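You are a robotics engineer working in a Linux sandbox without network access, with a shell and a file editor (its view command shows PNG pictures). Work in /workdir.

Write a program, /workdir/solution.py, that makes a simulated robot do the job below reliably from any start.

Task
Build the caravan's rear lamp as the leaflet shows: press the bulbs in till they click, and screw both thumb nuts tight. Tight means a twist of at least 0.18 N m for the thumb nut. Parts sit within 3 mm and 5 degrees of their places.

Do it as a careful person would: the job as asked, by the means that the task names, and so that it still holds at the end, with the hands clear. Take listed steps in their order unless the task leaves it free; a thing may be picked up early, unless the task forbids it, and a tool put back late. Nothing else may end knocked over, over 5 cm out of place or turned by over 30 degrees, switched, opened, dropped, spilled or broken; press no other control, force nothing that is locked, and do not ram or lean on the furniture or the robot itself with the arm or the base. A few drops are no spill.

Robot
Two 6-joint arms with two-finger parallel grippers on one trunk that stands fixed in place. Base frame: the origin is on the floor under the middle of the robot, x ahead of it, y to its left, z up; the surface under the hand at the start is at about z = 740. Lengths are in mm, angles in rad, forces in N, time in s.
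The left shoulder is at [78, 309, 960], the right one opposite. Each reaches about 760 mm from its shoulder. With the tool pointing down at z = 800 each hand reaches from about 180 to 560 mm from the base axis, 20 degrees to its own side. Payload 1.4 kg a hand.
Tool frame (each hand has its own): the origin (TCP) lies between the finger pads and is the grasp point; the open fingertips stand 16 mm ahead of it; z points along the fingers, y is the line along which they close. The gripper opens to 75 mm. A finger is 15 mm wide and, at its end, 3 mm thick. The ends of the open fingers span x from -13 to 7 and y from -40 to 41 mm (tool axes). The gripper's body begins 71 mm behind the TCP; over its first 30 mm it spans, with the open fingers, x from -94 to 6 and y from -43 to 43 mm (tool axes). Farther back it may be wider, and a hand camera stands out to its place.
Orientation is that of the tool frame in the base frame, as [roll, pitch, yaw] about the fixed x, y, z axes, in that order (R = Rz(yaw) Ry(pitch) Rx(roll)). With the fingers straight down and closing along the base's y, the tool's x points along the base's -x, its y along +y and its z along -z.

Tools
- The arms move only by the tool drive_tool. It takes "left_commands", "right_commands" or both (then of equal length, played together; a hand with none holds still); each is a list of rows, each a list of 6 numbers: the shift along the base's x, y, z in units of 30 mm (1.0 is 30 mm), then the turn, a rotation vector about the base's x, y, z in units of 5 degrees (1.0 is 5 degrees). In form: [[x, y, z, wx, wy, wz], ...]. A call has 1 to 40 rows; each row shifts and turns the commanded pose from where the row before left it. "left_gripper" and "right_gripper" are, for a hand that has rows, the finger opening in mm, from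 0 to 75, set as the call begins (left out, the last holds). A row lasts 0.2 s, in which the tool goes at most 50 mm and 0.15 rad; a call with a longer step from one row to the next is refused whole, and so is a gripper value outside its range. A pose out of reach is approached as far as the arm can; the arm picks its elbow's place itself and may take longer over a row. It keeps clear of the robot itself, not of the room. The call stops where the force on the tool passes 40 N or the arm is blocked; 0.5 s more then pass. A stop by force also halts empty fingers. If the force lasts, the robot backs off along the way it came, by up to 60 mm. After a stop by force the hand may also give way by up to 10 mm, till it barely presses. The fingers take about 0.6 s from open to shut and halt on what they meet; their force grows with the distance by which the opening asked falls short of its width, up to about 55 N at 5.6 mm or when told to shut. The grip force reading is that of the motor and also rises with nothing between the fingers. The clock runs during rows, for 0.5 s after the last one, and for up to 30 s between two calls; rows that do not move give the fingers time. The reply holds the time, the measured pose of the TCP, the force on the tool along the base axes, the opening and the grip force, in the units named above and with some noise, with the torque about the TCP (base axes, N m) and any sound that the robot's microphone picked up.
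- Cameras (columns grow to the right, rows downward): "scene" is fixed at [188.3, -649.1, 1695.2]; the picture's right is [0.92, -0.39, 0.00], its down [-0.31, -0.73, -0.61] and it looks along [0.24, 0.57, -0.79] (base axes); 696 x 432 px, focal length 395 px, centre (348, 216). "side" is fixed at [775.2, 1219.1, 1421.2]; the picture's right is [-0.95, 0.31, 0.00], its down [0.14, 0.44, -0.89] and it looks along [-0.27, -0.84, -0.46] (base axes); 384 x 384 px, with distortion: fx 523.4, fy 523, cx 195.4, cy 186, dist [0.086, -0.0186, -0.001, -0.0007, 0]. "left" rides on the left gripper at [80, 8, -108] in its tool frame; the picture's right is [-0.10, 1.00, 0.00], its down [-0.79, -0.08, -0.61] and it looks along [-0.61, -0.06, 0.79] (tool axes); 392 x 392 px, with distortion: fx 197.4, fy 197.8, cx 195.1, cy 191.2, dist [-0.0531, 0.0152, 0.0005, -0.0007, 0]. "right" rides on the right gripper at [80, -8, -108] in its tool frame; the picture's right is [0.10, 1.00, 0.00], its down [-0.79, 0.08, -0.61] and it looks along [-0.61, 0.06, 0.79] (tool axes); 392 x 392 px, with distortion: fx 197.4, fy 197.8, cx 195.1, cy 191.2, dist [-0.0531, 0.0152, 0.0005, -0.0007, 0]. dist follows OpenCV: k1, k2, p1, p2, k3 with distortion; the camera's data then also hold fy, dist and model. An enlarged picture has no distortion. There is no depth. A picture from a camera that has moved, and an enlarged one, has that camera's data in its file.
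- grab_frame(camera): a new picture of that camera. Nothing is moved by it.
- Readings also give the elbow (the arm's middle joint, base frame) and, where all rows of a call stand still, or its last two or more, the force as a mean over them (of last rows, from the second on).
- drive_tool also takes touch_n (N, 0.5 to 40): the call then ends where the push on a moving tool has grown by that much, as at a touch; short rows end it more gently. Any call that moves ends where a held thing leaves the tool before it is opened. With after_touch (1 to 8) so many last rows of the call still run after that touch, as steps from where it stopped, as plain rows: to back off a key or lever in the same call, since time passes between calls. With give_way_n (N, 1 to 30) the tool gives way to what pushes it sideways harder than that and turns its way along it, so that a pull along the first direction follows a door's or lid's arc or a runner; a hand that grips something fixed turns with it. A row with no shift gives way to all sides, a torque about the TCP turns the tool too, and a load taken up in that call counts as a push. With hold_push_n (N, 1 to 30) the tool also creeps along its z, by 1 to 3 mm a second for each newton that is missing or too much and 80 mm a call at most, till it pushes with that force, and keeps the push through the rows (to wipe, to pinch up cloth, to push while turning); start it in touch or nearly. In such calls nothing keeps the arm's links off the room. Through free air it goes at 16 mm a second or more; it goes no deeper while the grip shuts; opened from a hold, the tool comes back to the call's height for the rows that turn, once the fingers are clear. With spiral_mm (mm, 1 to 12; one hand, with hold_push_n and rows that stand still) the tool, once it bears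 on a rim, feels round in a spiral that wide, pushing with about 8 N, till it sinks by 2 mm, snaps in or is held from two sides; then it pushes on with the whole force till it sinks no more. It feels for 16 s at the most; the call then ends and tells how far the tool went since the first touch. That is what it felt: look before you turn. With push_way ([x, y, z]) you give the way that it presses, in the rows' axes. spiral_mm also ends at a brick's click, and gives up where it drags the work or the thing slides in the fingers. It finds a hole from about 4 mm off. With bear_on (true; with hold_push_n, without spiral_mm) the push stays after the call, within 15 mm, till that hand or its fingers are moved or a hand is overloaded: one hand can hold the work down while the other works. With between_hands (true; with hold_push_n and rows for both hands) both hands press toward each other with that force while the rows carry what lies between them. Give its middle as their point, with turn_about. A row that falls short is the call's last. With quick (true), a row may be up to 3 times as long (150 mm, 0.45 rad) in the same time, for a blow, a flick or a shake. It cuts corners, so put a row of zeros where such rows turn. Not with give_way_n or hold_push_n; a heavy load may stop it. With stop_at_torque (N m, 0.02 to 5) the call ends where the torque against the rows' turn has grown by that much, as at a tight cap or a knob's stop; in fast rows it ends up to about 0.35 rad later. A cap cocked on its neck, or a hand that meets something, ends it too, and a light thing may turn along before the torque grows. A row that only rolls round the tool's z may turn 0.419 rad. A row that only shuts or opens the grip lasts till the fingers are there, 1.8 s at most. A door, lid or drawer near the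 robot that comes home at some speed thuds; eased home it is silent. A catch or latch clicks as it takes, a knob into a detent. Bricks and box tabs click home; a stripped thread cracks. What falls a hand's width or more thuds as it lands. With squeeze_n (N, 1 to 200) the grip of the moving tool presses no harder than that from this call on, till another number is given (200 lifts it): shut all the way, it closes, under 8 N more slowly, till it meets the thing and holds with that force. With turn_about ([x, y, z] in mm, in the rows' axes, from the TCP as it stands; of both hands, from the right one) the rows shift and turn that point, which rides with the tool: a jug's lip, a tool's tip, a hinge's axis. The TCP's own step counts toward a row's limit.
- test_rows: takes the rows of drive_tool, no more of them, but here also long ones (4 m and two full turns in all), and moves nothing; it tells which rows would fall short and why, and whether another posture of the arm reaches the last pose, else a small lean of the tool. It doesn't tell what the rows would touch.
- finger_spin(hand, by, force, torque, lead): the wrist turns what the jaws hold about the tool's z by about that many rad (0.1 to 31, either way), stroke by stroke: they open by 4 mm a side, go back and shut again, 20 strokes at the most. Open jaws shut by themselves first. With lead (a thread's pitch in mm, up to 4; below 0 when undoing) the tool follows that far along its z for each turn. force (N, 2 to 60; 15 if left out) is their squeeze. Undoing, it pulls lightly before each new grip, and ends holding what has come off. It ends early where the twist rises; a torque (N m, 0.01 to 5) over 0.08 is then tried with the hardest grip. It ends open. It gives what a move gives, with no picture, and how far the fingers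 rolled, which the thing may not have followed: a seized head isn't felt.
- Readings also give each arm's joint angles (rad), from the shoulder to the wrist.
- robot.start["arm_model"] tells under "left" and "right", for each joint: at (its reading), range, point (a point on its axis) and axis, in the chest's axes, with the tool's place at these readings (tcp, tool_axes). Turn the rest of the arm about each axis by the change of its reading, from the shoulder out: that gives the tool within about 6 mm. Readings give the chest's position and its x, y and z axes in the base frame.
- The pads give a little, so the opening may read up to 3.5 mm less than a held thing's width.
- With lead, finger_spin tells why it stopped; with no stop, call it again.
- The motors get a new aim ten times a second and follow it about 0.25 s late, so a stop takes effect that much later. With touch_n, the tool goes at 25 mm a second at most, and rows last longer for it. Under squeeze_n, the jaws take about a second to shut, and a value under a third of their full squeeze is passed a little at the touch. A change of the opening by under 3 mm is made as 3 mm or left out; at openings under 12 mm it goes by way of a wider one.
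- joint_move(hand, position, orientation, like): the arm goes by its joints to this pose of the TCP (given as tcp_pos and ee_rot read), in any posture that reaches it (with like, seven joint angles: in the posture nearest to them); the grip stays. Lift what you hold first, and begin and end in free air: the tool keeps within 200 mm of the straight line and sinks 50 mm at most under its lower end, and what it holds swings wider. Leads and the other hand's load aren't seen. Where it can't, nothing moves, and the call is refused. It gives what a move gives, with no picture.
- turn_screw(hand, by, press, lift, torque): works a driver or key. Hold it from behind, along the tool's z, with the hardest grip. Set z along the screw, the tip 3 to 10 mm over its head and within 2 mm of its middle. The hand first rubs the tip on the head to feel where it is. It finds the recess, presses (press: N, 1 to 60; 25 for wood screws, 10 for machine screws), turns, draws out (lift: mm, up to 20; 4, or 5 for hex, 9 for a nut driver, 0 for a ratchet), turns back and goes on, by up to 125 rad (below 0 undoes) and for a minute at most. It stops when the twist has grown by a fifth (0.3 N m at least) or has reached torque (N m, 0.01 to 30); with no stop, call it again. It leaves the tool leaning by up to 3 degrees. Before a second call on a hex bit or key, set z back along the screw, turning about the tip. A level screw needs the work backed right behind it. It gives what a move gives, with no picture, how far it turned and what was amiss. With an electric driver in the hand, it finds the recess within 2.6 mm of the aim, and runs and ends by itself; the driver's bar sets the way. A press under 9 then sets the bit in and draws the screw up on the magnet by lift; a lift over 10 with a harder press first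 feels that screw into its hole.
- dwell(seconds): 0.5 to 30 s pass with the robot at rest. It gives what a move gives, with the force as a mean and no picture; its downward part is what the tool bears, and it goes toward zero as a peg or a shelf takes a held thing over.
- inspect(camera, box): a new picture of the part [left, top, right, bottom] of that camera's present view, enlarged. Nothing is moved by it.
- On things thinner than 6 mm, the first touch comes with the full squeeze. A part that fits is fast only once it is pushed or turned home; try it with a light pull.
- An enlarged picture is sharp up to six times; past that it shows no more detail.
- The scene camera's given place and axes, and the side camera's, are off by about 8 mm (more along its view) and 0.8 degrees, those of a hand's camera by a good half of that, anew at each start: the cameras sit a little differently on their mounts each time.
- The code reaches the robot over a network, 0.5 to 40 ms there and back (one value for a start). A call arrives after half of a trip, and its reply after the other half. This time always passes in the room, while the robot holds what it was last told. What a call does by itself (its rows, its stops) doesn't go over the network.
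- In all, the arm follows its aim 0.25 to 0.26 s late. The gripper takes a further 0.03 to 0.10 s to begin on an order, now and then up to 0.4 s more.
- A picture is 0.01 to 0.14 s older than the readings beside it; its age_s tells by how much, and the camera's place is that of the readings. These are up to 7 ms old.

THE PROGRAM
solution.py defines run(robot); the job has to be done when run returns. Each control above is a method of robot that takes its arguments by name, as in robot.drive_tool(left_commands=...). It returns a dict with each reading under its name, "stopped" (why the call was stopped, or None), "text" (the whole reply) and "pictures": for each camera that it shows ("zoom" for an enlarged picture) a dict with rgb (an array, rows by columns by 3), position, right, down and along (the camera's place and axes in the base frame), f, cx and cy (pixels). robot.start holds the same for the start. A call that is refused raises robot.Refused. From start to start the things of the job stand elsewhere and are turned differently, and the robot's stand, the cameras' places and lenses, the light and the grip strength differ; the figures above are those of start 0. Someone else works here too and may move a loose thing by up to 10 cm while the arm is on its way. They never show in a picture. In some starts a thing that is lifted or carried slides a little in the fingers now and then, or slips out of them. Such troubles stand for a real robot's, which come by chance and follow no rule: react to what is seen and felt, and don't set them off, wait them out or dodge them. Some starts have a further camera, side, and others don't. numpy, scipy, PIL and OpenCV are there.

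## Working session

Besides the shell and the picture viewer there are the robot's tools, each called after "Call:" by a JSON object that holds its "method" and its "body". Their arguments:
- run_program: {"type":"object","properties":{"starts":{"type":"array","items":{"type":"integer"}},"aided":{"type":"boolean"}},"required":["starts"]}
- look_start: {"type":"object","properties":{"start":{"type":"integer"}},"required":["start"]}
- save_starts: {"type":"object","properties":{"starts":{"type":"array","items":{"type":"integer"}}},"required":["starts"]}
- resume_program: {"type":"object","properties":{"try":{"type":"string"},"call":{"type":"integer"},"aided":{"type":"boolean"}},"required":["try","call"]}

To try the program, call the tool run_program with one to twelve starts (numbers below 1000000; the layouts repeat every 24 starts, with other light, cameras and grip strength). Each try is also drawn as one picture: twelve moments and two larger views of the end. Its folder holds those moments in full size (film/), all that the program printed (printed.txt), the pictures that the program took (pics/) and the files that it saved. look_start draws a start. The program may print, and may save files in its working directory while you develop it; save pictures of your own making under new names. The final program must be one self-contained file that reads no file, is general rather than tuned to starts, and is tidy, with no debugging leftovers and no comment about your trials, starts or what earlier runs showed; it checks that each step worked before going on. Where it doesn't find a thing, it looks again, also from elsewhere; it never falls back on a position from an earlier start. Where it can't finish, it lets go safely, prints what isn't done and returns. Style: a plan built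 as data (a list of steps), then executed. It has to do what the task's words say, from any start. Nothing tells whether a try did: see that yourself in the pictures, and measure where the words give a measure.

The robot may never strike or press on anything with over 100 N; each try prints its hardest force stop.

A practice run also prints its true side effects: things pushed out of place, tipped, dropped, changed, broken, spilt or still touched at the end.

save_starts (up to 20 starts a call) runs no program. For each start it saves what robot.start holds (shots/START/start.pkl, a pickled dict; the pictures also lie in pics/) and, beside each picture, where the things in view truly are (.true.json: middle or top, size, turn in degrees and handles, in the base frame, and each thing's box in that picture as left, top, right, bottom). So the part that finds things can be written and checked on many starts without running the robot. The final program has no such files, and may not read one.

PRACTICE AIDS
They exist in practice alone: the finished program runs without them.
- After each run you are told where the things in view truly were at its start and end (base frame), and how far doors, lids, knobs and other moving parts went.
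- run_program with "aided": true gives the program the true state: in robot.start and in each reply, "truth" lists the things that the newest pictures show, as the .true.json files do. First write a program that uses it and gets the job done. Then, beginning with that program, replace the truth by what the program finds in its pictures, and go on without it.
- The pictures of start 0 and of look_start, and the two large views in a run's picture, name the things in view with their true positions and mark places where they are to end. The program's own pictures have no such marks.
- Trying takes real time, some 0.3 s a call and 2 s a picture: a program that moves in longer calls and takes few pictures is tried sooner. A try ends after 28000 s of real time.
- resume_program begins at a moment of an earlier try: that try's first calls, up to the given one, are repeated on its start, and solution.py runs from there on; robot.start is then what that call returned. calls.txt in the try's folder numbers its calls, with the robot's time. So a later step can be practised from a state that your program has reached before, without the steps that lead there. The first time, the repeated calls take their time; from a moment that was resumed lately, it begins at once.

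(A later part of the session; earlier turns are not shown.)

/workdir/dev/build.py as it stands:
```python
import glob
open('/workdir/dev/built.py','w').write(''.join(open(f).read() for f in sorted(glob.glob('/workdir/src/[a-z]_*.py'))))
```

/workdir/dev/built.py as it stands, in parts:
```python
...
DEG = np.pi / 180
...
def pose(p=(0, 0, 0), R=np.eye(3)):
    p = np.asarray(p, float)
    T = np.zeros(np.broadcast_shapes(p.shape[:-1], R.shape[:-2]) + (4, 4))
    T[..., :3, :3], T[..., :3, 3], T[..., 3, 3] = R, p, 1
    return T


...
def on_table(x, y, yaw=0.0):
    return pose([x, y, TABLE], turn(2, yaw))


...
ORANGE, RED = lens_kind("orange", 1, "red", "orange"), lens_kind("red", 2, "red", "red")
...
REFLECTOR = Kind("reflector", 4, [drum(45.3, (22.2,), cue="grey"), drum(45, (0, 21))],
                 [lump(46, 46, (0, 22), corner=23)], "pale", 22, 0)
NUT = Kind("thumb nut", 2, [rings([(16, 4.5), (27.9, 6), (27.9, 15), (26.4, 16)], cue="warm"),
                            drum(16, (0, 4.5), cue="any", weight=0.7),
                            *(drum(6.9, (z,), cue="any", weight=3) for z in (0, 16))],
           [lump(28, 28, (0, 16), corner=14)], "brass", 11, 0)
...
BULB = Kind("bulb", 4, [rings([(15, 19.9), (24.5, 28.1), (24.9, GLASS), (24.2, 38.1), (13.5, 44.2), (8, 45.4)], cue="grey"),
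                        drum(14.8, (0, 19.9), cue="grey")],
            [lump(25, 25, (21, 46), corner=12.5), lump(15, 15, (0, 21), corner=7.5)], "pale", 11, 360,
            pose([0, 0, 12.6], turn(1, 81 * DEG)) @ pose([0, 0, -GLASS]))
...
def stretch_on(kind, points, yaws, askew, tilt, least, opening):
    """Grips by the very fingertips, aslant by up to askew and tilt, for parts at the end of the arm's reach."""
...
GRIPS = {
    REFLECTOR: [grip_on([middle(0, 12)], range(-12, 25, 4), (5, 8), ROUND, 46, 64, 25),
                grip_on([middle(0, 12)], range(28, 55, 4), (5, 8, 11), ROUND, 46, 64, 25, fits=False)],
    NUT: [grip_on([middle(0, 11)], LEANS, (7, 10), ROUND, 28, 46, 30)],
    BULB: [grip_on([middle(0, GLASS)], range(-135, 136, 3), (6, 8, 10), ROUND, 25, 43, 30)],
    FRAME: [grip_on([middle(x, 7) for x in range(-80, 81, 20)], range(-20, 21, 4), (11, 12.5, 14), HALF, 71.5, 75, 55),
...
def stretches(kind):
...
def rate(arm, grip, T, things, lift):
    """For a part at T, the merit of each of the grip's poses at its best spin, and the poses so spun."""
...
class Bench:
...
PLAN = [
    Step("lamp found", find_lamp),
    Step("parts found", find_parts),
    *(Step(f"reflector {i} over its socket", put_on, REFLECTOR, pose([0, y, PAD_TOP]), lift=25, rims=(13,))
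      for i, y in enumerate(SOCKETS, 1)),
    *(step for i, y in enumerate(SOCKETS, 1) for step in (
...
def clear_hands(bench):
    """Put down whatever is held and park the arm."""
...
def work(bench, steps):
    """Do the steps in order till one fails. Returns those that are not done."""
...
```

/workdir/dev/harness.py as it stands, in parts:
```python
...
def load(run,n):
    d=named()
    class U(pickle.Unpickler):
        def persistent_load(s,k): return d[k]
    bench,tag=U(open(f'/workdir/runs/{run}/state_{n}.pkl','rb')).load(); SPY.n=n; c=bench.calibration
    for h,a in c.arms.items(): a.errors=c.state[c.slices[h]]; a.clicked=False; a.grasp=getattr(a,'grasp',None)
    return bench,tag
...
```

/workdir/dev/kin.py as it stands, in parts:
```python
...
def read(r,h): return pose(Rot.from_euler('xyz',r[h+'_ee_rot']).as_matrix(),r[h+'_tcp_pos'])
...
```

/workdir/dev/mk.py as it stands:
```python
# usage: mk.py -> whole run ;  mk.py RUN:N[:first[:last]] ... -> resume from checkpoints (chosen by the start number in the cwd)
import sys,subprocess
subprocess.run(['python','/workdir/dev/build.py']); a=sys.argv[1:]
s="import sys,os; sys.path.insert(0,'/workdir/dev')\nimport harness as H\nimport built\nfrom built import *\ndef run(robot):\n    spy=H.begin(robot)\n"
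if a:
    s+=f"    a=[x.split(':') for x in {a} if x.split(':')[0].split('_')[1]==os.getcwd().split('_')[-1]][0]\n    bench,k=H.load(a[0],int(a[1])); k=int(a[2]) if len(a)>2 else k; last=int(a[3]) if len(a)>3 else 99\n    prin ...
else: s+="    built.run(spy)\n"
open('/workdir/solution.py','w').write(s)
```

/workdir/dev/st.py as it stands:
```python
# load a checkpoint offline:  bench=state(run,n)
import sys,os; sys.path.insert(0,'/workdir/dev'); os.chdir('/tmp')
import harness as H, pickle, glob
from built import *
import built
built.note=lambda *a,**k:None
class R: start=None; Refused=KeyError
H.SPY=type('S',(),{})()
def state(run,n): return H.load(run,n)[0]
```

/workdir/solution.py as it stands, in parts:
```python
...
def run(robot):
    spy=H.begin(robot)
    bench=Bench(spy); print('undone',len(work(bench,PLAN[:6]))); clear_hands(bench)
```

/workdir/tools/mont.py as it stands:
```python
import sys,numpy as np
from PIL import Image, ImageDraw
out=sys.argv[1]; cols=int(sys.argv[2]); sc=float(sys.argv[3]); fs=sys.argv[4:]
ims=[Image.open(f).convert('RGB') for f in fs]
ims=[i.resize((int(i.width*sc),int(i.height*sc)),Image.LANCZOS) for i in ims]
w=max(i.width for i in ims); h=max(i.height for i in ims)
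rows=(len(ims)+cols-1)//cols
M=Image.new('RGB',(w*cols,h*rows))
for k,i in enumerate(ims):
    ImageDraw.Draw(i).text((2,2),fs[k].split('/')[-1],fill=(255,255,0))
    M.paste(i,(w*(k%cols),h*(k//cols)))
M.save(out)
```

```bash
cd /workdir && python dev/mk.py && python - <<'E'
import re
s=open('solution.py').read()
s=s.replace("    built.run(spy)\n","    bench=Bench(spy); print('undone',len(work(bench,PLAN[:6]))); clear_hands(bench)\n")
open('solution.py','w').write(s); print(s)
E
cat dev/harness.py | head -70; ls runs/043_start12; cat runs/043_start12/printed.txt runs/043_start14/printed.txt
```

```text
import sys,os; sys.path.insert(0,'/workdir/dev')
import harness as H
import built
from built import *
def run(robot):
    spy=H.begin(robot)
    bench=Bench(spy); print('undone',len(work(bench,PLAN[:6]))); clear_hands(bench)

import sys,os,pickle,time,numpy as np,cv2
sys.path.insert(0,'/workdir/dev'); cv2.setNumThreads(1)
import built as B
from PIL import Image
np.set_printoptions(precision=1,suppress=True,linewidth=200)
class Spy:
    def __init__(s,robot): s.r=robot; s.start=robot.start; s.Refused=robot.Refused; s.n=0; s.t=0; s.f=open('calls.log','w')
    def __getattr__(s,name):
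        fn=getattr(s.r,name)
        def call(**k):
            r=fn(**k); s.n+=1; s.t=r.get('time_s',s.t)
            if name!='inspect':
                s.f.write(f"#{s.n} {name} { {a:(len(b) if 'commands' in a else b) for a,b in k.items()} }\n"+'\n'.join(l for l in r['text'].split('\n') if not l.startswith(('left_','right_','chest','time_s')))+'\n'); s.f.flush()
                if r.get('stopped'): note('STOPPED',r['stopped'])
                if r.get('heard'): note('HEARD',r['heard'])
            return r
        return call
SPY=None; LOG=open('log.txt','w')
def note(*a,show=None,keep=None,shots=None,raw=None):
    if raw:
        for v in getattr(raw[0],'views',raw[:1]): v.cues={}
        os.makedirs('o',exist_ok=True); pickle.dump((a[1],raw),open(f'o/{SPY.n:04d}_{a[0]}.pkl','wb'))
    if shots and a[1]:
        for s in shots:
            for v in s.views: v.cues={}
        pickle.dump(shots,open(f'shots_{SPY.n}.pkl','wb'))
    if a[0]=='CHECK': return save(a[1],a[2])
    if keep:
        arm,thing,bench=keep; C=B.inv(arm.camera())@thing.T; v=arm.close_up(B.moved(C,B.outside(thing.kind)),15)
        os.makedirs('o',exist_ok=True); pickle.dump(dict(v=v,C=C,kind=thing.kind.name,screens=bench.screens(arm,thing)),open(f'o/{SPY.n:04d}_left.pkl','wb'))
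    fmt=lambda x: f'{x:.2f}' if isinstance(x,(float,np.floating)) else str(x)
    LOG.write(f'#{SPY.n} {SPY.t:.0f}s '+' '.join(map(fmt,a))+'\n'); LOG.flush()
    if show:
        views,shape,T,screens=show; v=views[0]; k=330/v.rgb.shape[1]; im=cv2.resize(v.rgb,None,fx=k,fy=k,interpolation=cv2.INTER_CUBIC)
        for s,X,n in v.edges(shape,T,list(screens),3/k):
            for p in v.pixels(X): im[int(p[1]*k),int(p[0]*k)]=(0,255,0)
        os.makedirs('o',exist_ok=True); Image.fromarray(im).save(f'o/{SPY.n:04d}_{a[0]}.png')
B.note=note
def named():
    d={k:v for k,v in vars(B).items() if isinstance(v,B.Kind)}; d['STAND']=B.STAND; d['STAND.kind']=B.STAND.kind; d['spy']=SPY; d.update({f'{k.name}{i}':g for k,gs in B.GRIPS.items() if not k.righter for i,g in enumerate(gs)}); d['UNSEEN']=B.UNSEEN; d.update({f'fallen{i}':k for i,k in enumerate(B.FALLEN_NUTS)}); return d
def save(bench,tag):
    ids={id(v):k for k,v in named().items()}
    class P(pickle.Pickler):
        def persistent_id(s,o): return ids.get(id(o))
    for a in bench.arms: a.frame.cues={}; a.reply={k:v for k,v in a.reply.items() if k!='pictures'}
    P(open(f'state_{SPY.n}.pkl','wb')).dump((bench,tag)); note('CHECKPOINT',tag if isinstance(tag,(str,int,float)) else tag[0])
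def load(run,n):
    d=named()
    class U(pickle.Unpickler):
        def persistent_load(s,k): return d[k]
    bench,tag=U(open(f'/workdir/runs/{run}/state_{n}.pkl','rb')).load(); SPY.n=n; c=bench.calibration
    for h,a in c.arms.items(): a.errors=c.state[c.slices[h]]; a.clicked=False; a.grasp=getattr(a,'grasp',None)
    return bench,tag
def begin(robot):
    global SPY; SPY=Spy(robot); return SPY
calls.txt
film
film.png
pics
printed.txt
solution.py
reflector 4 over its socket: the fingers closed to 0.0 mm on the reflector
reflector 4 over its socket: no part is found that can be taken to its place
reflector 4 over its socket: no part is found that can be taken to its place
reflector 4 over its socket: no part is found that can be taken to its place
reflector 4 over its socket: no part is found that can be taken to its place
reflector 4 over its socket: no part is found that can be taken to its place
Not done: reflector 4 over its socket; bulb 1 in its socket; bulb 1 clicked home; bulb 2 in its socket; bulb 2 clicked home; bulb 3 in its socket; bulb 3 clicked home; bulb 4 in its socket; bulb 4 clicked home; orange lens over bulb 1; red lens over bulb 2; white lens over bulb 3; red lens over bulb 4; frame over the lenses; thumb nut 1 on its stud; thumb nut 1 tight; thumb nut 2 on its stud; thumb nut 2 tight; lamp looked over
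reflector 4 over its socket: no part is found that can be taken to its place
reflector 4 over its socket: the fingers closed to 2.2 mm on the reflector
reflector 4 over its socket: the fingers closed to 4.3 mm on the reflector
reflector 4 over its socket: no part is found that can be taken to its place
reflector 4 over its socket: no part is found that can be taken to its place
reflector 4 over its socket: no part is found that can be taken to its place
Not done: reflector 4 over its socket; bulb 1 in its socket; bulb 1 clicked home; bulb 2 in its socket; bulb 2 clicked home; bulb 3 in its socket; bulb 3 clicked home; bulb 4 in its socket; bulb 4 clicked home; orange lens over bulb 1; red lens over bulb 2; white lens over bulb 3; red lens over bulb 4; frame over the lenses; thumb nut 1 on its stud; thumb nut 1 tight; thumb nut 2 on its stud; thumb nut 2 tight; lamp looked over
```

Call:
{"method": "run_program", "body": {"starts": [12,14]}}

```text
start 12: the program ran to its end; ended at 458 s after 322 calls; force stops 0; side effects: none; picture: runs/044_start12/film.png
truly, at the start (base frame, mm): lamp reflector middle [548.0, 389.0, 751.0], turned -18.0 degrees; orange lens middle [587.0, -177.0, 769.0], turned 31.0 degrees; lamp reflector middle [518.0, 578.0, 751.0], turned -116.0 degrees; red lens middle [449.0, 344.0, 769.0], turned -151.0 degrees; lamp reflector middle [774.0, -176.0, 751.0], turned 68.0 degrees; white lens middle [518.0, 481.0, 769.0], turned 106.0 degrees; lamp reflector middle [365.0, -4.0, 751.0], turned 38.0 degrees; red lens middle [335.0, -147.0, 769.0], turned 14.0 degrees; lens frame middle [625.0, 100.0, 746.0], turned -88.0 degrees; light bulb middle [379.0, -362.0, 751.0], turned 9.0 degrees; light bulb middle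 [453.0, -359.0, 751.0], turned -2.0 degrees; light bulb middle [620.0, -288.0, 751.0], turned -44.0 degrees; light bulb middle [690.0, -151.0, 751.0], turned 145.0 degrees; thumb nut middle [333.0, 444.0, 748.0], turned 149.0 degrees; thumb nut middle [634.0, 587.0, 748.0], turned 71.0 degrees; bulb holder middle [540.0, -305.0, 748.0], turned -90.0 degrees
truly, at the end (base frame, mm): lamp reflector middle [495.0, 130.0, 776.0], turned -29.0 degrees; orange lens middle [587.0, -177.0, 769.0], turned 31.0 degrees; lamp reflector middle [494.0, 193.0, 776.0], turned 9.0 degrees; red lens middle [449.0, 344.0, 769.0], turned -151.0 degrees; lamp reflector middle [495.0, 7.0, 776.0], turned 97.0 degrees; white lens middle [518.0, 481.0, 769.0], turned 106.0 degrees; lamp reflector middle [494.0, 69.0, 776.0], turned -56.0 degrees; red lens middle [335.0, -147.0, 769.0], turned 14.0 degrees; lens frame middle [625.0, 100.0, 746.0], turned -88.0 degrees; light bulb middle [379.0, -362.0, 751.0], turned 9.0 degrees; light bulb middle [453.0, -359.0, 751.0], turned -2.0 degrees; light bulb middle [619.0, -291.0, 751.0], turned -40.0 degrees; light bulb middle [690.0, -151.0, 751.0], turned 145.0 degrees; thumb nut middle [333.0, 444.0, 748.0], turned 149.0 degrees; thumb nut middle [634.0, 587.0, 748.0], turned 71.0 degrees; bulb holder middle [539.0, -306.0, 748.0], turned -90.0 degrees
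undone 0

start 14: the program ran to its end; ended at 511 s after 355 calls; force stops 0; side effects: none; picture: runs/044_start14/film.png
truly, at the start (base frame, mm): lamp reflector middle [724.0, 389.0, 751.0], turned 95.0 degrees; orange lens middle [483.0, -236.0, 769.0], turned -87.0 degrees; lamp reflector middle [297.0, 226.0, 751.0], turned 122.0 degrees; red lens middle [517.0, 380.0, 769.0], turned 20.0 degrees; lamp reflector middle [572.0, -181.0, 751.0], turned -79.0 degrees; white lens middle [578.0, 557.0, 769.0], turned 23.0 degrees; lamp reflector middle [788.0, -354.0, 751.0], turned 157.0 degrees; red lens middle [316.0, -114.0, 769.0], turned 175.0 degrees; lens frame middle [668.0, 59.0, 746.0], turned -93.0 degrees; light bulb middle [498.0, -429.0, 751.0], turned 61.0 degrees; light bulb middle [565.0, -472.0, 751.0], turned -166.0 degrees; light bulb middle [294.0, -271.0, 751.0], turned -91.0 degrees; light bulb middle [588.0, -288.0, 751.0], turned -56.0 degrees; thumb nut middle [415.0, 499.0, 748.0], turned 35.0 degrees; thumb nut middle [581.0, 301.0, 748.0], turned 59.0 degrees; bulb holder middle [540.0, -355.0, 748.0], turned -90.0 degrees
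truly, at the end (base frame, mm): lamp reflector middle [494.0, 143.0, 776.0], turned -9.0 degrees; orange lens middle [483.0, -236.0, 769.0], turned -87.0 degrees; lamp reflector middle [495.0, 81.0, 776.0], turned -12.0 degrees; red lens middle [515.0, 380.0, 769.0], turned 19.0 degrees; lamp reflector middle [495.0, 20.0, 776.0], turned -55.0 degrees; white lens middle [578.0, 557.0, 769.0], turned 23.0 degrees; lamp reflector middle [494.0, -43.0, 776.0], turned -117.0 degrees; red lens middle [316.0, -114.0, 769.0], turned 175.0 degrees; lens frame middle [668.0, 59.0, 746.0], turned -93.0 degrees; light bulb middle [498.0, -429.0, 751.0], turned 61.0 degrees; light bulb middle [565.0, -472.0, 751.0], turned -166.0 degrees; light bulb middle [294.0, -271.0, 751.0], turned -91.0 degrees; light bulb middle [588.0, -288.0, 751.0], turned -56.0 degrees; thumb nut middle [415.0, 499.0, 748.0], turned 35.0 degrees; thumb nut middle [581.0, 301.0, 748.0], turned 59.0 degrees; bulb holder middle [540.0, -355.0, 748.0], turned -90.0 degrees
undone 0
```

```bash
cd /workdir && for s in 12 14; do echo == $s; tools/lg 044_start$s "move|reached|gripped|TROUBLE|set down|look |survey|INSERT|CHECKP|load " 150 | tail -32; done; grep -n "" runs/043_start12/calls.txt | sed -n '255,300p' | cut -c1-150
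```

```text
== 12
#218 302s CHECKPOINT 3
#218 302s move reflector [542.1 382.1 740. ] 2.26 left True 64 0.00 0.00
#221 306s look reflector (0, array([1.7, 1.4, 0. ]))
#224 311s reached [-0.5 -0.1 -1.6]
#225 313s gripped 45.30 21.50
#228 315s load reflector 0.95 72 [-0.3 -1.7 -0.  -0.  -0.1  0.3] 0.79 0.88
#231 320s load reflector 0.42 73 [ 0.1 -0.4  0.  -0.2  0.1 -0.1] 0.33 0.83
#238 329s INSERT 0 [ 0.1 -0.3 -1. ] 13 [-1.7, 0.1, 3.8] [ -0.4  24.9  20.  -10.9  10.4   1.4]
#244 334s CHECKPOINT 4
#244 334s move reflector [354.   -7.2 740. ] 2.16 left True 64 8.00 8.00
#247 340s look reflector (0, array([-0.4, -0.9,  0. ]))
#250 345s reached [-0.6 -0.9  0.1]
#251 347s gripped 44.70 23.70
#254 349s load reflector 0.52 66 [ 0.1 -0.4 -0.   0.5  0.2  0.6] 0.16 0.94
#257 356s load reflector 0.49 66 [-0.  -1.7  0.  -0.3 -0.4 -0.1] 0.37 0.91
#264 366s INSERT 0 [-0.9  0.7 -1.2] 13 [3.3, -1.9, 5.3] [ 1.2 30.6 11.3 -3.   6.3 -2.8]
#270 371s CHECKPOINT 5
#270 371s move reflector [ 759.9 -185.1  740. ] 1.36 right False 58 55.60 False
#274 383s look reflector (0, array([ 2.4, -1.6,  0. ]))
#280 396s reached [-0.7 -0.6 -1.6]
#281 397s gripped 47.20 21.10
#284 400s load reflector 0.54 54 [ 0.4 -1.1 -0.5  1.   0.1  0.6] 0.23 0.60
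#286 404s load reflector 0.62 54 [-0.  -0.3  0.1  0.1  0.  -0. ] 0.59 0.67
#288 409s set down [ 0.2 -0.4 -2.1]
#292 413s move reflector [ 453.9 -241.1  740. ] 2.02 right True 64 20.00 20.00
#295 417s look reflector (0, array([ 5.3, -1.7,  0. ]))
#298 422s reached [-0.  -0.2 -2.1]
#299 424s gripped 45.10 22.20
#302 426s load reflector 0.82 63 [ 0.1  0.1 -0.1  0.4 -0.   0.2] 0.31 0.82
#305 431s load reflector 0.55 66 [ 0.5 -5.1 -0.1 -1.6 -0.8 -0.6] 0.46 0.79
#315 446s INSERT 0 [-1.7 -1.8 -1.7] 13 [-1.1, -1.2, 5.6] [  0.7  22.2  29.6 -17.1  -5.7  -4.2]
#321 452s CHECKPOINT 6
== 14
#229 324s load reflector 0.48 67 [-0.3 -2.2  0.1 -0.4 -0.2 -0.3] 0.35 0.81
#236 333s INSERT 0 [ 0.3 -0.3 13.1] 13 [-0.7, 0.4, 9.4] [  0.1  53.2  27.4 -30.2   2.2  -5.1]
#239 334s load reflector 0.42 66 [-0.1 -1.1  0.1 -0.4 -0.2 -0.2] 0.38 0.91
#251 355s INSERT 1 [-0.9  1.5 -0.2] 13 [1.5, -0.6, 5.4] [-0.8 35.1  5.1 -1.8 10.6 -2. ]
#257 360s CHECKPOINT 4
#257 360s move reflector [ 571.2 -192.   740. ] 1.94 right True 64 24.00 24.00
#261 372s look reflector (0, array([ 1.8, -2. ,  0. ]))
#264 377s reached [-0.  -1.3  0.5]
#265 379s gripped 45.30 21.90
#268 381s load reflector 0.71 62 [ 0.2 -0.3 -0.1  0.6  0.1  0.5] 0.25 0.89
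#271 385s load reflector 0.55 62 [-0.8 -1.6  0.3 -0.4  0.3 -0.4] 0.48 0.90
#279 395s INSERT 0 [ 1.2  0.8 11. ] 13 [-0.8, -1.3, 7.2] [  1.7  52.6  21.7 -10.2  11.2   2.4]
#282 396s load reflector 0.53 63 [-0.7 -4.4  0.3 -1.8  0.2 -1.4] 0.07 0.93
#293 415s INSERT 1 [-0.7  0.8  1.4] 13 [1.1, 0.6, 4.2] [-0.9 34.1 20.2 -2.7 -0.2  3.4]
#299 420s CHECKPOINT 5
#299 420s move reflector [ 786.3 -370.9  740. ] 0.22 right False 58 59.38 False
#302 426s look reflector (0, array([-4.2, -1.3,  0. ]))
#305 431s reached [ 1.  -0.2 -0.4]
#306 432s gripped 43.70 22.60
#309 435s load reflector 0.28 37 [ 0.4  0.6 -0.6 -2.1 -0.3 -1.5] 0.03 0.87
#311 442s load reflector 0.29 52 [ 0.4 -3.  -0.5 -3.4 -0.3 -2.2] 0.01 0.83
#313 446s set down [ 0.2  1.3 -2.6]
#317 450s move reflector [ 423.3 -476.1  740. ] 2.12 right True 64 12.00 12.00
#320 454s look reflector (0, array([ 1.5, -8.2,  0. ]))
#320 454s move reflector [ 424.8 -484.3  740. ] 2.12 right True 64 12.00 12.00
#323 457s look reflector (0, array([-0.5,  0.3,  0. ]))
#326 461s reached [0.3 0.2 0.2]
#327 463s gripped 45.00 23.50
#330 466s load reflector 0.81 64 [-0.5 -0.5  0.1  0.4 -0.2  0.3] 0.40 0.94
#334 477s load reflector 0.51 65 [-0.  -0.2 -0.  -0.1  0.  -0.3] 0.44 0.95
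#348 500s INSERT 0 [-1.1 -1.7 -2.5] 13 [-5.7, -2.6, 2.9] [  2.6  34.1 -16.3  17.7   0.7  -2.1]
#354 505s CHECKPOINT 6
255:255 349.5 s drive_tool
256:256 349.5 s inspect
257:257 350.8 s drive_tool
258:258 353.1 s drive_tool
259:259 353.9 s drive_tool
260:260 353.9 s inspect
261:261 353.9 s inspect
262:262 356.5 s drive_tool
263:263 358.6 s drive_tool
264:264 359.4 s joint_move
265:265 360.5 s drive_tool
266:266 361.9 s drive_tool
267:267 363.2 s drive_tool
268:268 364.0 s drive_tool
269:269 364.1 s inspect
270:270 369.4 s drive_tool
271:271 370.1 s drive_tool
272:272 370.1 s inspect
273:273 371.3 s drive_tool
274:274 372.6 s drive_tool
275:275 375.0 s drive_tool
276:276 377.3 s drive_tool
277:277 379.3 s drive_tool
278:278 380.4 s drive_tool
279:279 381.5 s drive_tool
280:280 381.6 s inspect
281:281 387.0 s drive_tool
282:282 388.3 s drive_tool
283:283 388.3 s inspect
284:284 389.5 s drive_tool
285:285 391.9 s drive_tool
286:286 392.6 s drive_tool
287:287 392.6 s inspect
288:288 392.6 s inspect
289:289 395.2 s drive_tool
290:290 397.6 s drive_tool
291:291 399.9 s drive_tool
292:292 402.2 s drive_tool
293:293 404.5 s drive_tool
294:294 405.2 s joint_move
295:295 406.3 s drive_tool
296:296 406.3 s inspect
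297:297 407.7 s drive_tool
298:298 410.1 s drive_tool
299:299 410.8 s drive_tool
300:300 410.9 s inspect
```

```bash
cd /workdir && ls runs/043_start12/pics | grep png | wc -l; ls runs/043_start12/pics | grep png | sed -n '70,130p' | tr '\n' ' '; echo; grep -n "" runs/043_start12/calls.txt | sed -n '300,345p' | cut -d: -f2 | tr '\n' ';'
```

```text
251
133_zoom.png 137_zoom.png 138_zoom.png 143_zoom.png 144_zoom.png 147_zoom.png 148_zoom.png 152_zoom.png 153_zoom.png 156_zoom.png 157_zoom.png 161_zoom.png 162_zoom.png 166_zoom.png 167_zoom.png 171_zoom.png 172_zoom.png 175_zoom.png 176_zoom.png 179_zoom.png 180_zoom.png 184_zoom.png 185_zoom.png 188_zoom.png 189_zoom.png 193_zoom.png 194_zoom.png 198_zoom.png 199_zoom.png 202_zoom.png 203_zoom.png 206_zoom.png 207_zoom.png 210_zoom.png 211_zoom.png 215_zoom.png 216_zoom.png 220_zoom.png 231_zoom.png 236_zoom.png 240_zoom.png 241_zoom.png 254_zoom.png 258_zoom.png 259_zoom.png 274_zoom.png 277_zoom.png 288_zoom.png 291_zoom.png 295_zoom.png 296_zoom.png 305_zoom.png 308_zoom.png 317_zoom.png 320_zoom.png 324_zoom.png 325_zoom.png 334_zoom.png 338_zoom.png 339_zoom.png 353_zoom.png 
300 410.9 s inspect;301 410.9 s inspect;302 413.4 s drive_tool;303 415.8 s drive_tool;304 418.1 s drive_tool;305 420.5 s drive_tool;306 422.8 s drive_tool;307 425.1 s drive_tool;308 427.3 s drive_tool;309 428.0 s joint_move;310 429.2 s drive_tool;311 430.5 s drive_tool;312 431.8 s drive_tool;313 432.7 s drive_tool;314 432.7 s inspect;315 439.4 s drive_tool;316 444.1 s drive_tool;317 444.8 s drive_tool;318 444.9 s inspect;319 446.1 s drive_tool;320 447.4 s drive_tool;321 449.7 s drive_tool;322 453.3 s drive_tool;323 454.0 s joint_move;324 454.9 s drive_tool;325 456.3 s drive_tool;326 457.6 s drive_tool;327 462.4 s drive_tool;328 467.1 s drive_tool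;329 467.9 s drive_tool;330 467.9 s inspect;331 467.9 s inspect;332 469.7 s drive_tool;333 470.4 s drive_tool;334 470.4 s inspect;335 470.4 s inspect;336 473.4 s drive_tool;337 474.1 s drive_tool;338 474.2 s inspect;339 474.2 s inspect;340 476.0 s drive_tool;341 476.7 s drive_tool;342 476.7 s inspect;343 476.8 s inspect;344 479.6 s drive_tool;345 480.3 s drive_tool;
```

```bash
cd /workdir && cat src/g_finding.py; sed -n '/^def spread/,$p' src/b_vision.py
```

```text
# ---------------------------------------------------------------- finding things on the table

CELL = 2.5
XS, YS = np.arange(190, 880, CELL), np.arange(-680, 680, CELL)


class Shot:
    """Pictures taken from one place, with the colours in them told against the table's wood."""

    def __init__(self, arm, views, screens=()):
        self.views, self.camera, self.gripper = views, arm.camera(), arm.screens()
        table = placed([block(640, 1300, (-1, 0), (540, 0))], inv(self.camera) @ on_table(0, 0))
        wood = np.vstack([v.rgb[v.mask(table) & ~v.mask([*self.gripper, *screens], 8)] for v in views] + [[(150, 130, 105)]])
        wood = wood[wood[:, 2] < 0.9 * wood[:, 0]] + 8.0
        self.wood = np.exp(np.median(np.log(wood), 0))

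    def screens(self, things):
        return self.gripper + [b for thing in things for b in placed(thing.kind.shape, inv(self.camera) @ thing.T)]

    def tint(self, view, name):
        """From -1 to 1: how clearly each pixel has this colour."""
        r, g, b = cv2.split(np.log((cv2.GaussianBlur(view.rgb.astype(np.float32), (0, 0), 1) + 8) / self.wood))
        dark, red, blue = (-0.55 - np.maximum(r, g)) / 0.15, r - g, b - g
        tests = {"dark": [dark, (blue - red) / 0.04], "pale": [-dark, (blue - red - 0.06) / 0.04],
                 "red": [(red - 0.25) / 0.1, (blue + 0.15) / 0.08], "orange": [(red - 0.2) / 0.1, -(blue + 0.15) / 0.08],
                 "brass": [(-0.25 - blue) / 0.1, (0.32 - red) / 0.08]}
        return np.clip(np.min(tests[name], 0), -1, 1).astype(np.float32)

    def votes(self, kind, things):
        """The kind's colour on a plan of the table, and how much each cell of it counts."""
        X = moved(inv(self.camera), np.stack([*np.meshgrid(XS, YS, indexing="ij"),
                                              np.full((len(XS), len(YS)), TABLE + kind.level)], -1).reshape(-1, 3))
        X = X.reshape(len(XS), len(YS), 3)
        total, weight, screens = 0, 0, self.screens(things)
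        for view in self.views:
            p = np.where(X[..., 2:] > 10, view.pixels(X) - 0.5, -9).astype(np.float32)
            shown = cv2.remap((~view.mask(screens, 3) & ~view.mask(self.gripper, 8)).astype(np.float32), p, None, cv2.INTER_NEAREST)
            shown *= np.minimum(1, (400 / norm(X, axis=2)) ** 3)
            total, weight = total + shown * cv2.remap(self.tint(view, kind.tint), p, None, cv2.INTER_LINEAR), weight + shown
        return total, weight


def footprint(kind, yaw):
    """Weights on the plan: up where the thing covers the table, down on a band round it."""
    T = pose(R=turn(2, yaw)) @ kind.rest
    half = int(max(norm(moved(T, solid.points)[:, :2], axis=1).max() for solid in kind.shape) / CELL) + 8
    inside, behind = np.zeros((2, 2 * half + 1, 2 * half + 1), np.uint8)
    for solid in kind.shape:
        hull = cv2.convexHull((8 * (moved(T, solid.points)[:, 1::-1] / CELL + half)).astype(np.int32))
        cv2.fillConvexPoly(inside if solid.cue else behind, hull, 1, shift=3)
    band = (cv2.distanceTransform(1 - inside, cv2.DIST_L2, 3) < 6) & (inside + behind == 0)
    return (inside / inside.sum() - band / band.sum()).astype(np.float32) / 2


def likely_places(shots, kind, things, yaws=None):
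    """Where the plan looks most like this kind, best first: score and pose on the table."""
    total, weight = np.sum([shot.votes(kind, things) for shot in shots], 0)
    plan = np.where(weight > 0.05, total / np.maximum(weight, 0.05), -0.3).astype(np.float32)
    if yaws is None:
        yaws = np.arange(0, max(kind.period, 1), 3 if kind is FRAME else 15) * DEG
    scores = np.array([cv2.filter2D(plan, -1, footprint(kind, yaw), borderType=cv2.BORDER_REPLICATE) for yaw in yaws])
    best = scores.max(0)
    while best.max() > 0.2:
        i, j = np.unravel_index(best.argmax(), best.shape)
        yield best[i, j], on_table(XS[i], YS[j], yaws[scores[:, i, j].argmax()])
        best[max(i - 8, 0):i + 9, max(j - 8, 0):j + 9] = 0


def settle_on(shot, kind, places, things, level=8, yaw=10):
    """The best fit of a thing lying on the table, from these first guesses."""
    screens, doubt = shot.screens(things), carried(spread(0.3, yaw, level, 0.7), kind.rest)
    fits = [fit(shot.views, kind.shape, inv(shot.camera) @ T @ kind.rest, doubt, screens, 12) for T in places]
    best = max(fits, key=lambda f: f.share)
    T = shot.camera @ best.T @ inv(kind.rest)
    return on_table(*T[:2, 3], yaw_of(T)), best


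def in_sight(shot, kind, T, things):
    """The share of the thing that the shot should show, and how clearly that part has its colour."""
    body, screens = placed([s for s in kind.shape if s.cue], inv(shot.camera) @ T), shot.screens(things)
    shown, colour, whole = 0, 0, 1
    for view in shot.views:
        mask = view.mask(body) & ~view.mask(screens, 2)
        if mask.sum() > shown:
            shown, colour = mask.sum(), shot.tint(view, kind.tint)[mask].mean()
            points = np.vstack([view.corners(solid, B) for solid, B in body])
            whole = max(view.mask(body).sum(), shown)
            p = view.pixels(points)
            whole /= max(((p > 0) & (p < view.size)).all(1).mean(), 0.05)
    return shown / whole, colour, shown


def flanges_seen(shot, kind, C, things):
    """How much of the lens's colour (mm², less any other colour) shows where its flanges would stand out at C."""
    screens = shot.screens(things) + placed(LENS_BODY, C)
    return sum(shot.tint(view, kind.tint)[view.mask(placed(kind.shape[1:], C)) & ~view.mask(screens, 1)].sum() * (C[2, 3] / view.f) ** 2
               for view in shot.views)


def first_turns(kind):
    """The turns about the vertical from which to fit a part whose turn is in doubt (degrees)."""
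    return range(0, max(kind.period, 1), 30) if kind.righter else (0, 90) if kind in LENSES else (0,)


def confirm(shots, kind, T, things):
    """The thing of this kind near the place T, if the clearest shots bear it out."""
    sights = [in_sight(shot, kind, T @ kind.rest, things) for shot in shots]
    order = np.argsort([-share ** 4 * np.sqrt(pixels) for share, _, pixels in sights])
    turns = range(0, 90, 15) if kind in LENSES else first_turns(kind)
    best, most = None, 0.0
    for shot in [shots[i] for i in order[:3] if sights[i][0] > 0.3]:
        place, found = settle_on(shot, kind, [T @ pose(R=turn(2, a * DEG)) for a in turns], things)
        colour = in_sight(shot, kind, place @ kind.rest, things)[1]
        if colour > 0.5 and found.share > 0.4 and colour * found.share > most and found.count > 10:
            best, most = place, colour * found.share
        if most > 0.6:
            break
    if best is None:
        return None
    if kind in LENSES:
        both = best @ pose(R=turn(2, np.array(first_turns(kind)) * DEG))
        seen = [[flanges_seen(shot, kind, inv(shot.camera) @ T, things) for T in both] for shot in shots]
        best = both[np.argmax(max(seen, key=np.ptp))]
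    return Thing(kind, best @ kind.rest)


def measure(shot, thing, things):
    """From a close shot, the way in which a thing lies on the table and its pose; None if it is not there."""
    kind, screens, ways = thing.kind, shot.screens(things), []
    flat = inv(shot.camera) @ thing.T @ inv(kind.rest)
    for way in ways_to_lie(kind):
        doubt = carried(spread(0.4 if way.name == NUT.name else 0.2, 8, 5, 0.5), way.rest)
        for angle in first_turns(way):
            guess = flat @ pose(R=turn(2, angle * DEG)) @ way.rest
            found = seek(shot.views, way.shape, guess, doubt, screens, 0.75, 1 if angle and way.righter else 8)
            T = shot.camera @ found.T @ inv(way.rest)
            T = on_table(*T[:2, 3], yaw_of(T)) @ way.rest
            merit = found.share - 0.05 * (way is not kind)
            if way in LENSES:
                merit += flanges_seen(shot, way, found.T, things) / 1000 - 0.05 * (angle > 0)
            if found.share > (0.5 if way.name == NUT.name else 0.4) and found.count > 12 and in_sight(shot, way, T, things)[1] > 0:
                ways.append((merit, way, T))
    note("ways", [(ways_to_lie(kind).index(w[1]), round(float(w[0]), 2)) for w in sorted(ways, key=lambda w: -w[0])[:4]])
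    return max(ways, key=lambda way: way[0])[1:] if ways else None


def count(kind, things):
    return sum(thing.kind.name == kind.name for thing in things)


def find_things(shots, things):
    """Add to the list whatever of the kit is missing from it and shows in these shots."""
    for kind in LOOSE:
        yaws = np.arange(-12, 13, 2) * DEG if kind is LEAFLET else None
        for _ in range(kind.number - count(kind, things)):
            places = itertools.islice(likely_places(shots, kind, things, yaws), 6)
            found = (confirm(shots, way, T, things) for score, T in places if score > 0.35 for way in ways_to_lie(kind))
            thing = next((thing for thing in found if thing and stands_free(thing, things)), None)
            if thing is None:
                break
            things.append(thing)


def stands_free(thing, things):
    cores = np.array([middle for middle, _, _ in thing.kind.lumps[:1]])
    return thing.kind is LEAFLET or clearance(thing.T[None], cores, [t for t in things if t.kind is not FRAME])[0] > 6


def spread(tilt, yaw, level, height):
    """Covariance of a pose from its uncertainties in degrees and mm."""
    return np.diag(np.square([tilt * DEG, tilt * DEG, yaw * DEG, level, level, height]))


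def carried(doubt, T):
    """The same covariance for a frame that lies at T in the old one."""
    A = slopes(lambda x: log(inv(T) @ exp(x) @ T), np.zeros(6))
    return A @ doubt @ A.T


def fit(views, shape, guess, doubt, screens=(), reach=8, start=None):
    """Shift a shape, posed in the camera's frame, till its outline lies on the pictures' edges.

    Beside the pose it solves for how far all edges seem swollen, so that blur does not pass for nearness."""
    T, prior = guess if start is None else start, np.diag([0.0] * 6 + [10.0])
    prior[:6, :6] = inv(doubt)
    finest = max(view.f for view in views)
    for span in [s for s in (24, 24, 16, 16, 12, 12, 8, 8, 5, 5, 3, 3, 2, 2) if s <= reach]:
        rows = [np.zeros((0, 10))]
        for view in views:
            width = max(2, round(span * view.f / finest))
            for solid, X, n in view.edges(shape, T, list(screens), 5 if span <= 3 else 8):
                miss, contrast = view.feel(solid.cue, view.pixels(X), n, width)
                N = view.f * np.c_[n, -(n * X[:, :2]).sum(1) / X[:, 2]] / X[:, 2:] @ T[:3, :3]
                rows.append(np.c_[np.cross(moved(inv(T), X), N), N, view.f / X[:, 2] * (span <= 3), miss,
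                                  np.clip((contrast - 1) / 3, 0, 1), np.full(len(X), solid.weight)])
        rows = np.vstack(rows)
        J, miss, sharp, weight = rows[:, :7], rows[:, 7], rows[:, 8], rows[:, 9]
        x, drift = np.zeros(7), np.r_[log(inv(guess) @ T), 0]
        for scale in (1.0, 0.7, 0.5, 0.35, 0.35):
            w = sharp * weight / (1 + ((miss - J @ x) / (span * scale)) ** 2) ** 2
            info = (J.T * w) @ J
            x = np.linalg.solve(info + prior, (J.T * w) @ miss - prior @ drift)
        T = T @ exp(x[:6])
    share = (weight * sharp * (abs(miss - J @ x) < 1.1)).sum() / max(weight.sum(), 1e-9)
    return Fit(T, info[:6, :6] - np.outer(info[:6, 6], info[6, :6]) / (info[6, 6] + prior[6, 6]), share, len(miss))


def seek(views, shape, guess, doubt, screens, good, tries=20):
    """The same from scattered first guesses, till one of them is good."""
    best = None
    for attempt in range(tries):
        start = guess @ exp(RANDOM.multivariate_normal(np.zeros(6), doubt) * (attempt > 0))
        found = fit(views, shape, guess, doubt, screens, 12, start)
        if best is None or found.share * np.sqrt(found.count) > best.share * np.sqrt(best.count):
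            best = found
        if best.share > good:
            break
    return best
```

```bash
cd /workdir && python tools/mont.py /tmp/m.png 4 0.9 runs/044_start12/o/0274_look.png runs/044_start12/o/0284_load.png runs/044_start14/o/0302_look.png runs/044_start14/o/0309_load.png; cat > /tmp/t1.py <<'E'
exec(open('/workdir/dev/st.py').read())
b=state('044_start14',299); arm=b.arms[1]; print(arm.hand)
def reach(kind,grips,yaw,centre=0):
    lo,hi=660,800
    while hi-lo>2:
        r=(lo+hi)/2; T=on_table(60+r,-300,yaw*DEG)@pose([centre,0,0])@kind.rest
        if any(rate(arm,g,T,[],25)[0].max()>-1 for g in grips): lo=r
        else: hi=r
    return round(lo)
for k in (REFLECTOR,NUT,RED,BULB): print(k.name,[reach(k,stretches(k),y,10.5*(k is BULB)) for y in (0,22,45,90,135,180)],[reach(k,GRIPS[k],y,10.5*(k is BULB)) for y in (0,45)])
import json
for s in range(12):
    t=json.load(open(f'/workdir/shots/{s}/pics/000_scene.true.json')); t=t['things'] if isinstance(t,dict) else t
    if s==0: print(t[0])
    d=[(round(min(np.hypot(x['middle'][0]-60,abs(x['middle'][1])-300),999)),x['name'][:9]) for x in t if 'middle' in x]
    print(s,sorted(d)[::-1][:3])
E
python /tmp/t1.py
```

```text
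left
reflector [660, 660, 660, 660, 660, 660] [660, 660]
thumb nut [660, 660, 660, 660, 660, 660] [660, 660]
red lens [660, 660, 660, 660, 660, 660] [660, 660]
bulb [660, 660, 660, 660, 660, 660] [660, 660]
{'name': 'lamp reflector', 'centre': [647.0, 442.0, 751.0], 'size': [46.0, 46.0, 22.0], 'yaw': -9.0, 'tilt': 0, 'foot_top_z': [740.0, 762.0], 'box': [340, 121, 353, 133]}
0 []
1 []
2 []
3 []
4 []
5 []
6 []
7 []
8 []
9 []
10 []
11 []
```

View /tmp/m.png

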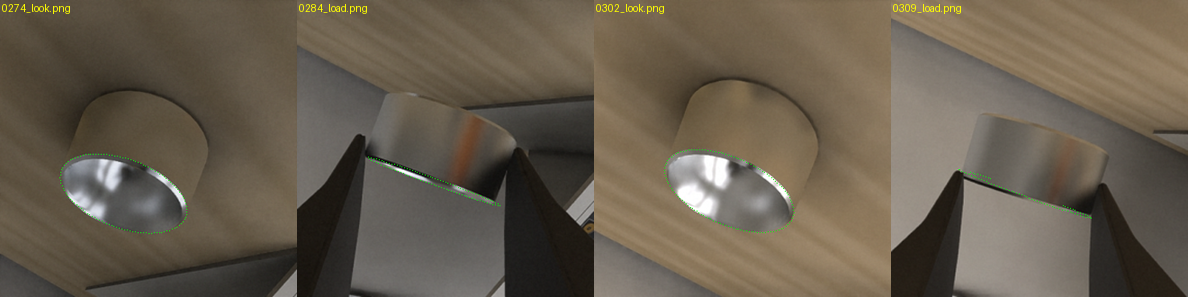

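```bash
cd /workdir && cat > /tmp/t1.py <<'E'
exec(open('/workdir/dev/st.py').read())
b=state('044_start14',299); arm=b.arms[0]; print(arm.hand)
def reach(kind,grips,yaw,centre=0):
    lo,hi=660,800
    while hi-lo>1:
        r=(lo+hi)/2; T=on_table(60+r,-300,yaw*DEG)@pose([centre,0,0])@kind.rest
        if any(rate(arm,g,T,[],25)[0].max()>-1 for g in grips): lo=r
        else: hi=r
    return round(lo)
if __name__=='__main__':
  for k in (REFLECTOR,NUT,RED,BULB): print(k.name,[reach(k,stretches(k),y,10.5*(k is BULB)) for y in (0,22,45,90,135,180)],[reach(k,GRIPS[k],y,10.5*(k is BULB)) for y in (0,45)])
  for z in (12,15,18):
    for tilt in (0,8,16): print(z,tilt,reach(REFLECTOR,[stretch_on(REFLECTOR,[(0,0,z)],range(0,360,15),0,tilt,41,58)],0),reach(NUT,[stretch_on(NUT,[(0,0,z-5)],range(0,360,15),0,tilt,41,58)],0))
  import json
  for s in range(12):
    t=json.load(open(f'/workdir/shots/{s}/pics/000_scene.true.json')); t=t['things'] if isinstance(t,dict) else t
    d=[(round(min(np.hypot(x['centre'][0]-60,abs(x['centre'][1])-300),999)),x['name'][:9]) for x in t if 'centre' in x]
    print(s,sorted(d)[::-1][:3])
E
python /tmp/t1.py; sed -n '/^SIDE/,/^def on_table/p' src/a_geometry.py | head -80
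```

```text
right
reflector [731, 729, 731, 731, 731, 731] [689, 688]
thumb nut [725, 724, 725, 725, 725, 725] [688, 688]
red lens [753, 753, 742, 753, 742, 753] [694, 660]
bulb [742, 743, 739, 737, 737, 750] [678, 660]
12 0 719 712
12 8 719 712
12 16 725 712
15 0 721 715
15 8 721 715
15 16 727 715
18 0 725 719
18 8 725 719
18 16 731 725
0 [(663, 'lens fram'), (627, 'thumb nut'), (604, 'lamp refl')]
1 [(690, 'lamp refl'), (659, 'light bul'), (614, 'lamp refl')]
2 [(656, 'orange le'), (647, 'light bul'), (629, 'lamp refl')]
3 [(692, 'thumb nut'), (656, 'red lens'), (637, 'light bul')]
4 [(658, 'lamp refl'), (650, 'light bul'), (630, 'red lens')]
5 [(637, 'white len'), (574, 'lens fram'), (563, 'lamp refl')]
6 [(679, 'lamp refl'), (646, 'lens fram'), (621, 'light bul')]
7 [(668, 'light bul'), (639, 'thumb nut'), (636, 'light bul')]
8 [(672, 'lamp refl'), (630, 'light bul'), (625, 'lens fram')]
9 [(729, 'light bul'), (649, 'thumb nut'), (623, 'white len')]
10 [(667, 'white len'), (659, 'lens fram'), (632, 'lamp refl')]
11 [(694, 'light bul'), (672, 'lamp refl'), (631, 'lens fram')]
SIDE = {"right": 1, "left": -1}
HUB, UPPER, FORE, WRIST, CRANK = 20.0, 264.0, 252.25, 74.0, 0.2402
TCP = np.array([44.0, 0.0, 166.3])
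LOW = np.array([-2.4, -1.2, 0.55, -1.50, -1.45, -2.02])
STRETCH = 0.13       # how much straighter still the elbow may be for a far part; then the force reading runs wild
HIGH = np.array([2.4, 1.95, 2.95, 1.50, 1.45, 2.02])


def waist(hand):
    return np.array([60.0, -300.0 * SIDE[hand], 960.0])


def forward(hand, q):
    q = np.moveaxis(np.asarray(q), -1, 0)
    angles = q[1], q[1] + q[2] - CRANK, q[1] + q[2] + q[3]
    r = HUB + sum(n * np.sin(a) for n, a in zip((UPPER, FORE, WRIST), angles))
    z = sum(n * np.cos(a) for n, a in zip((UPPER, FORE, WRIST), angles))
    R = turn(2, q[0]) @ turn(1, angles[2]) @ turn(0, q[4]) @ turn(2, q[5])
    return pose(waist(hand) + np.stack([r * np.cos(q[0]), r * np.sin(q[0]), z], -1) + R @ TCP, R)


def inverse(hand, T):
    """Joint angles for tool poses; out of reach, the elbow comes out beyond straight."""
    W = T[..., :3, 3] - T[..., :3, :3] @ TCP - waist(hand)
    swing = np.arctan2(W[..., 1], W[..., 0])
    M = turn(2, -swing) @ T[..., :3, :3]
    pitch = np.arctan2(M[..., 0, 2], M[..., 2, 2]) % (2 * np.pi)
    r = np.hypot(W[..., 0], W[..., 1]) - HUB - WRIST * np.sin(pitch)
    z = W[..., 2] - WRIST * np.cos(pitch)
    bend = np.arccos(np.clip((r * r + z * z - UPPER ** 2 - FORE ** 2) / (2 * UPPER * FORE), -1, 1))
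    shoulder = np.arctan2(r, z) - np.arctan2(FORE * np.sin(bend), UPPER + FORE * np.cos(bend))
    return np.stack([swing, shoulder, bend + CRANK, pitch - shoulder - bend - CRANK,
                     -np.arcsin(M[..., 1, 2]), np.arctan2(M[..., 1, 0], M[..., 1, 1])], -1)
```

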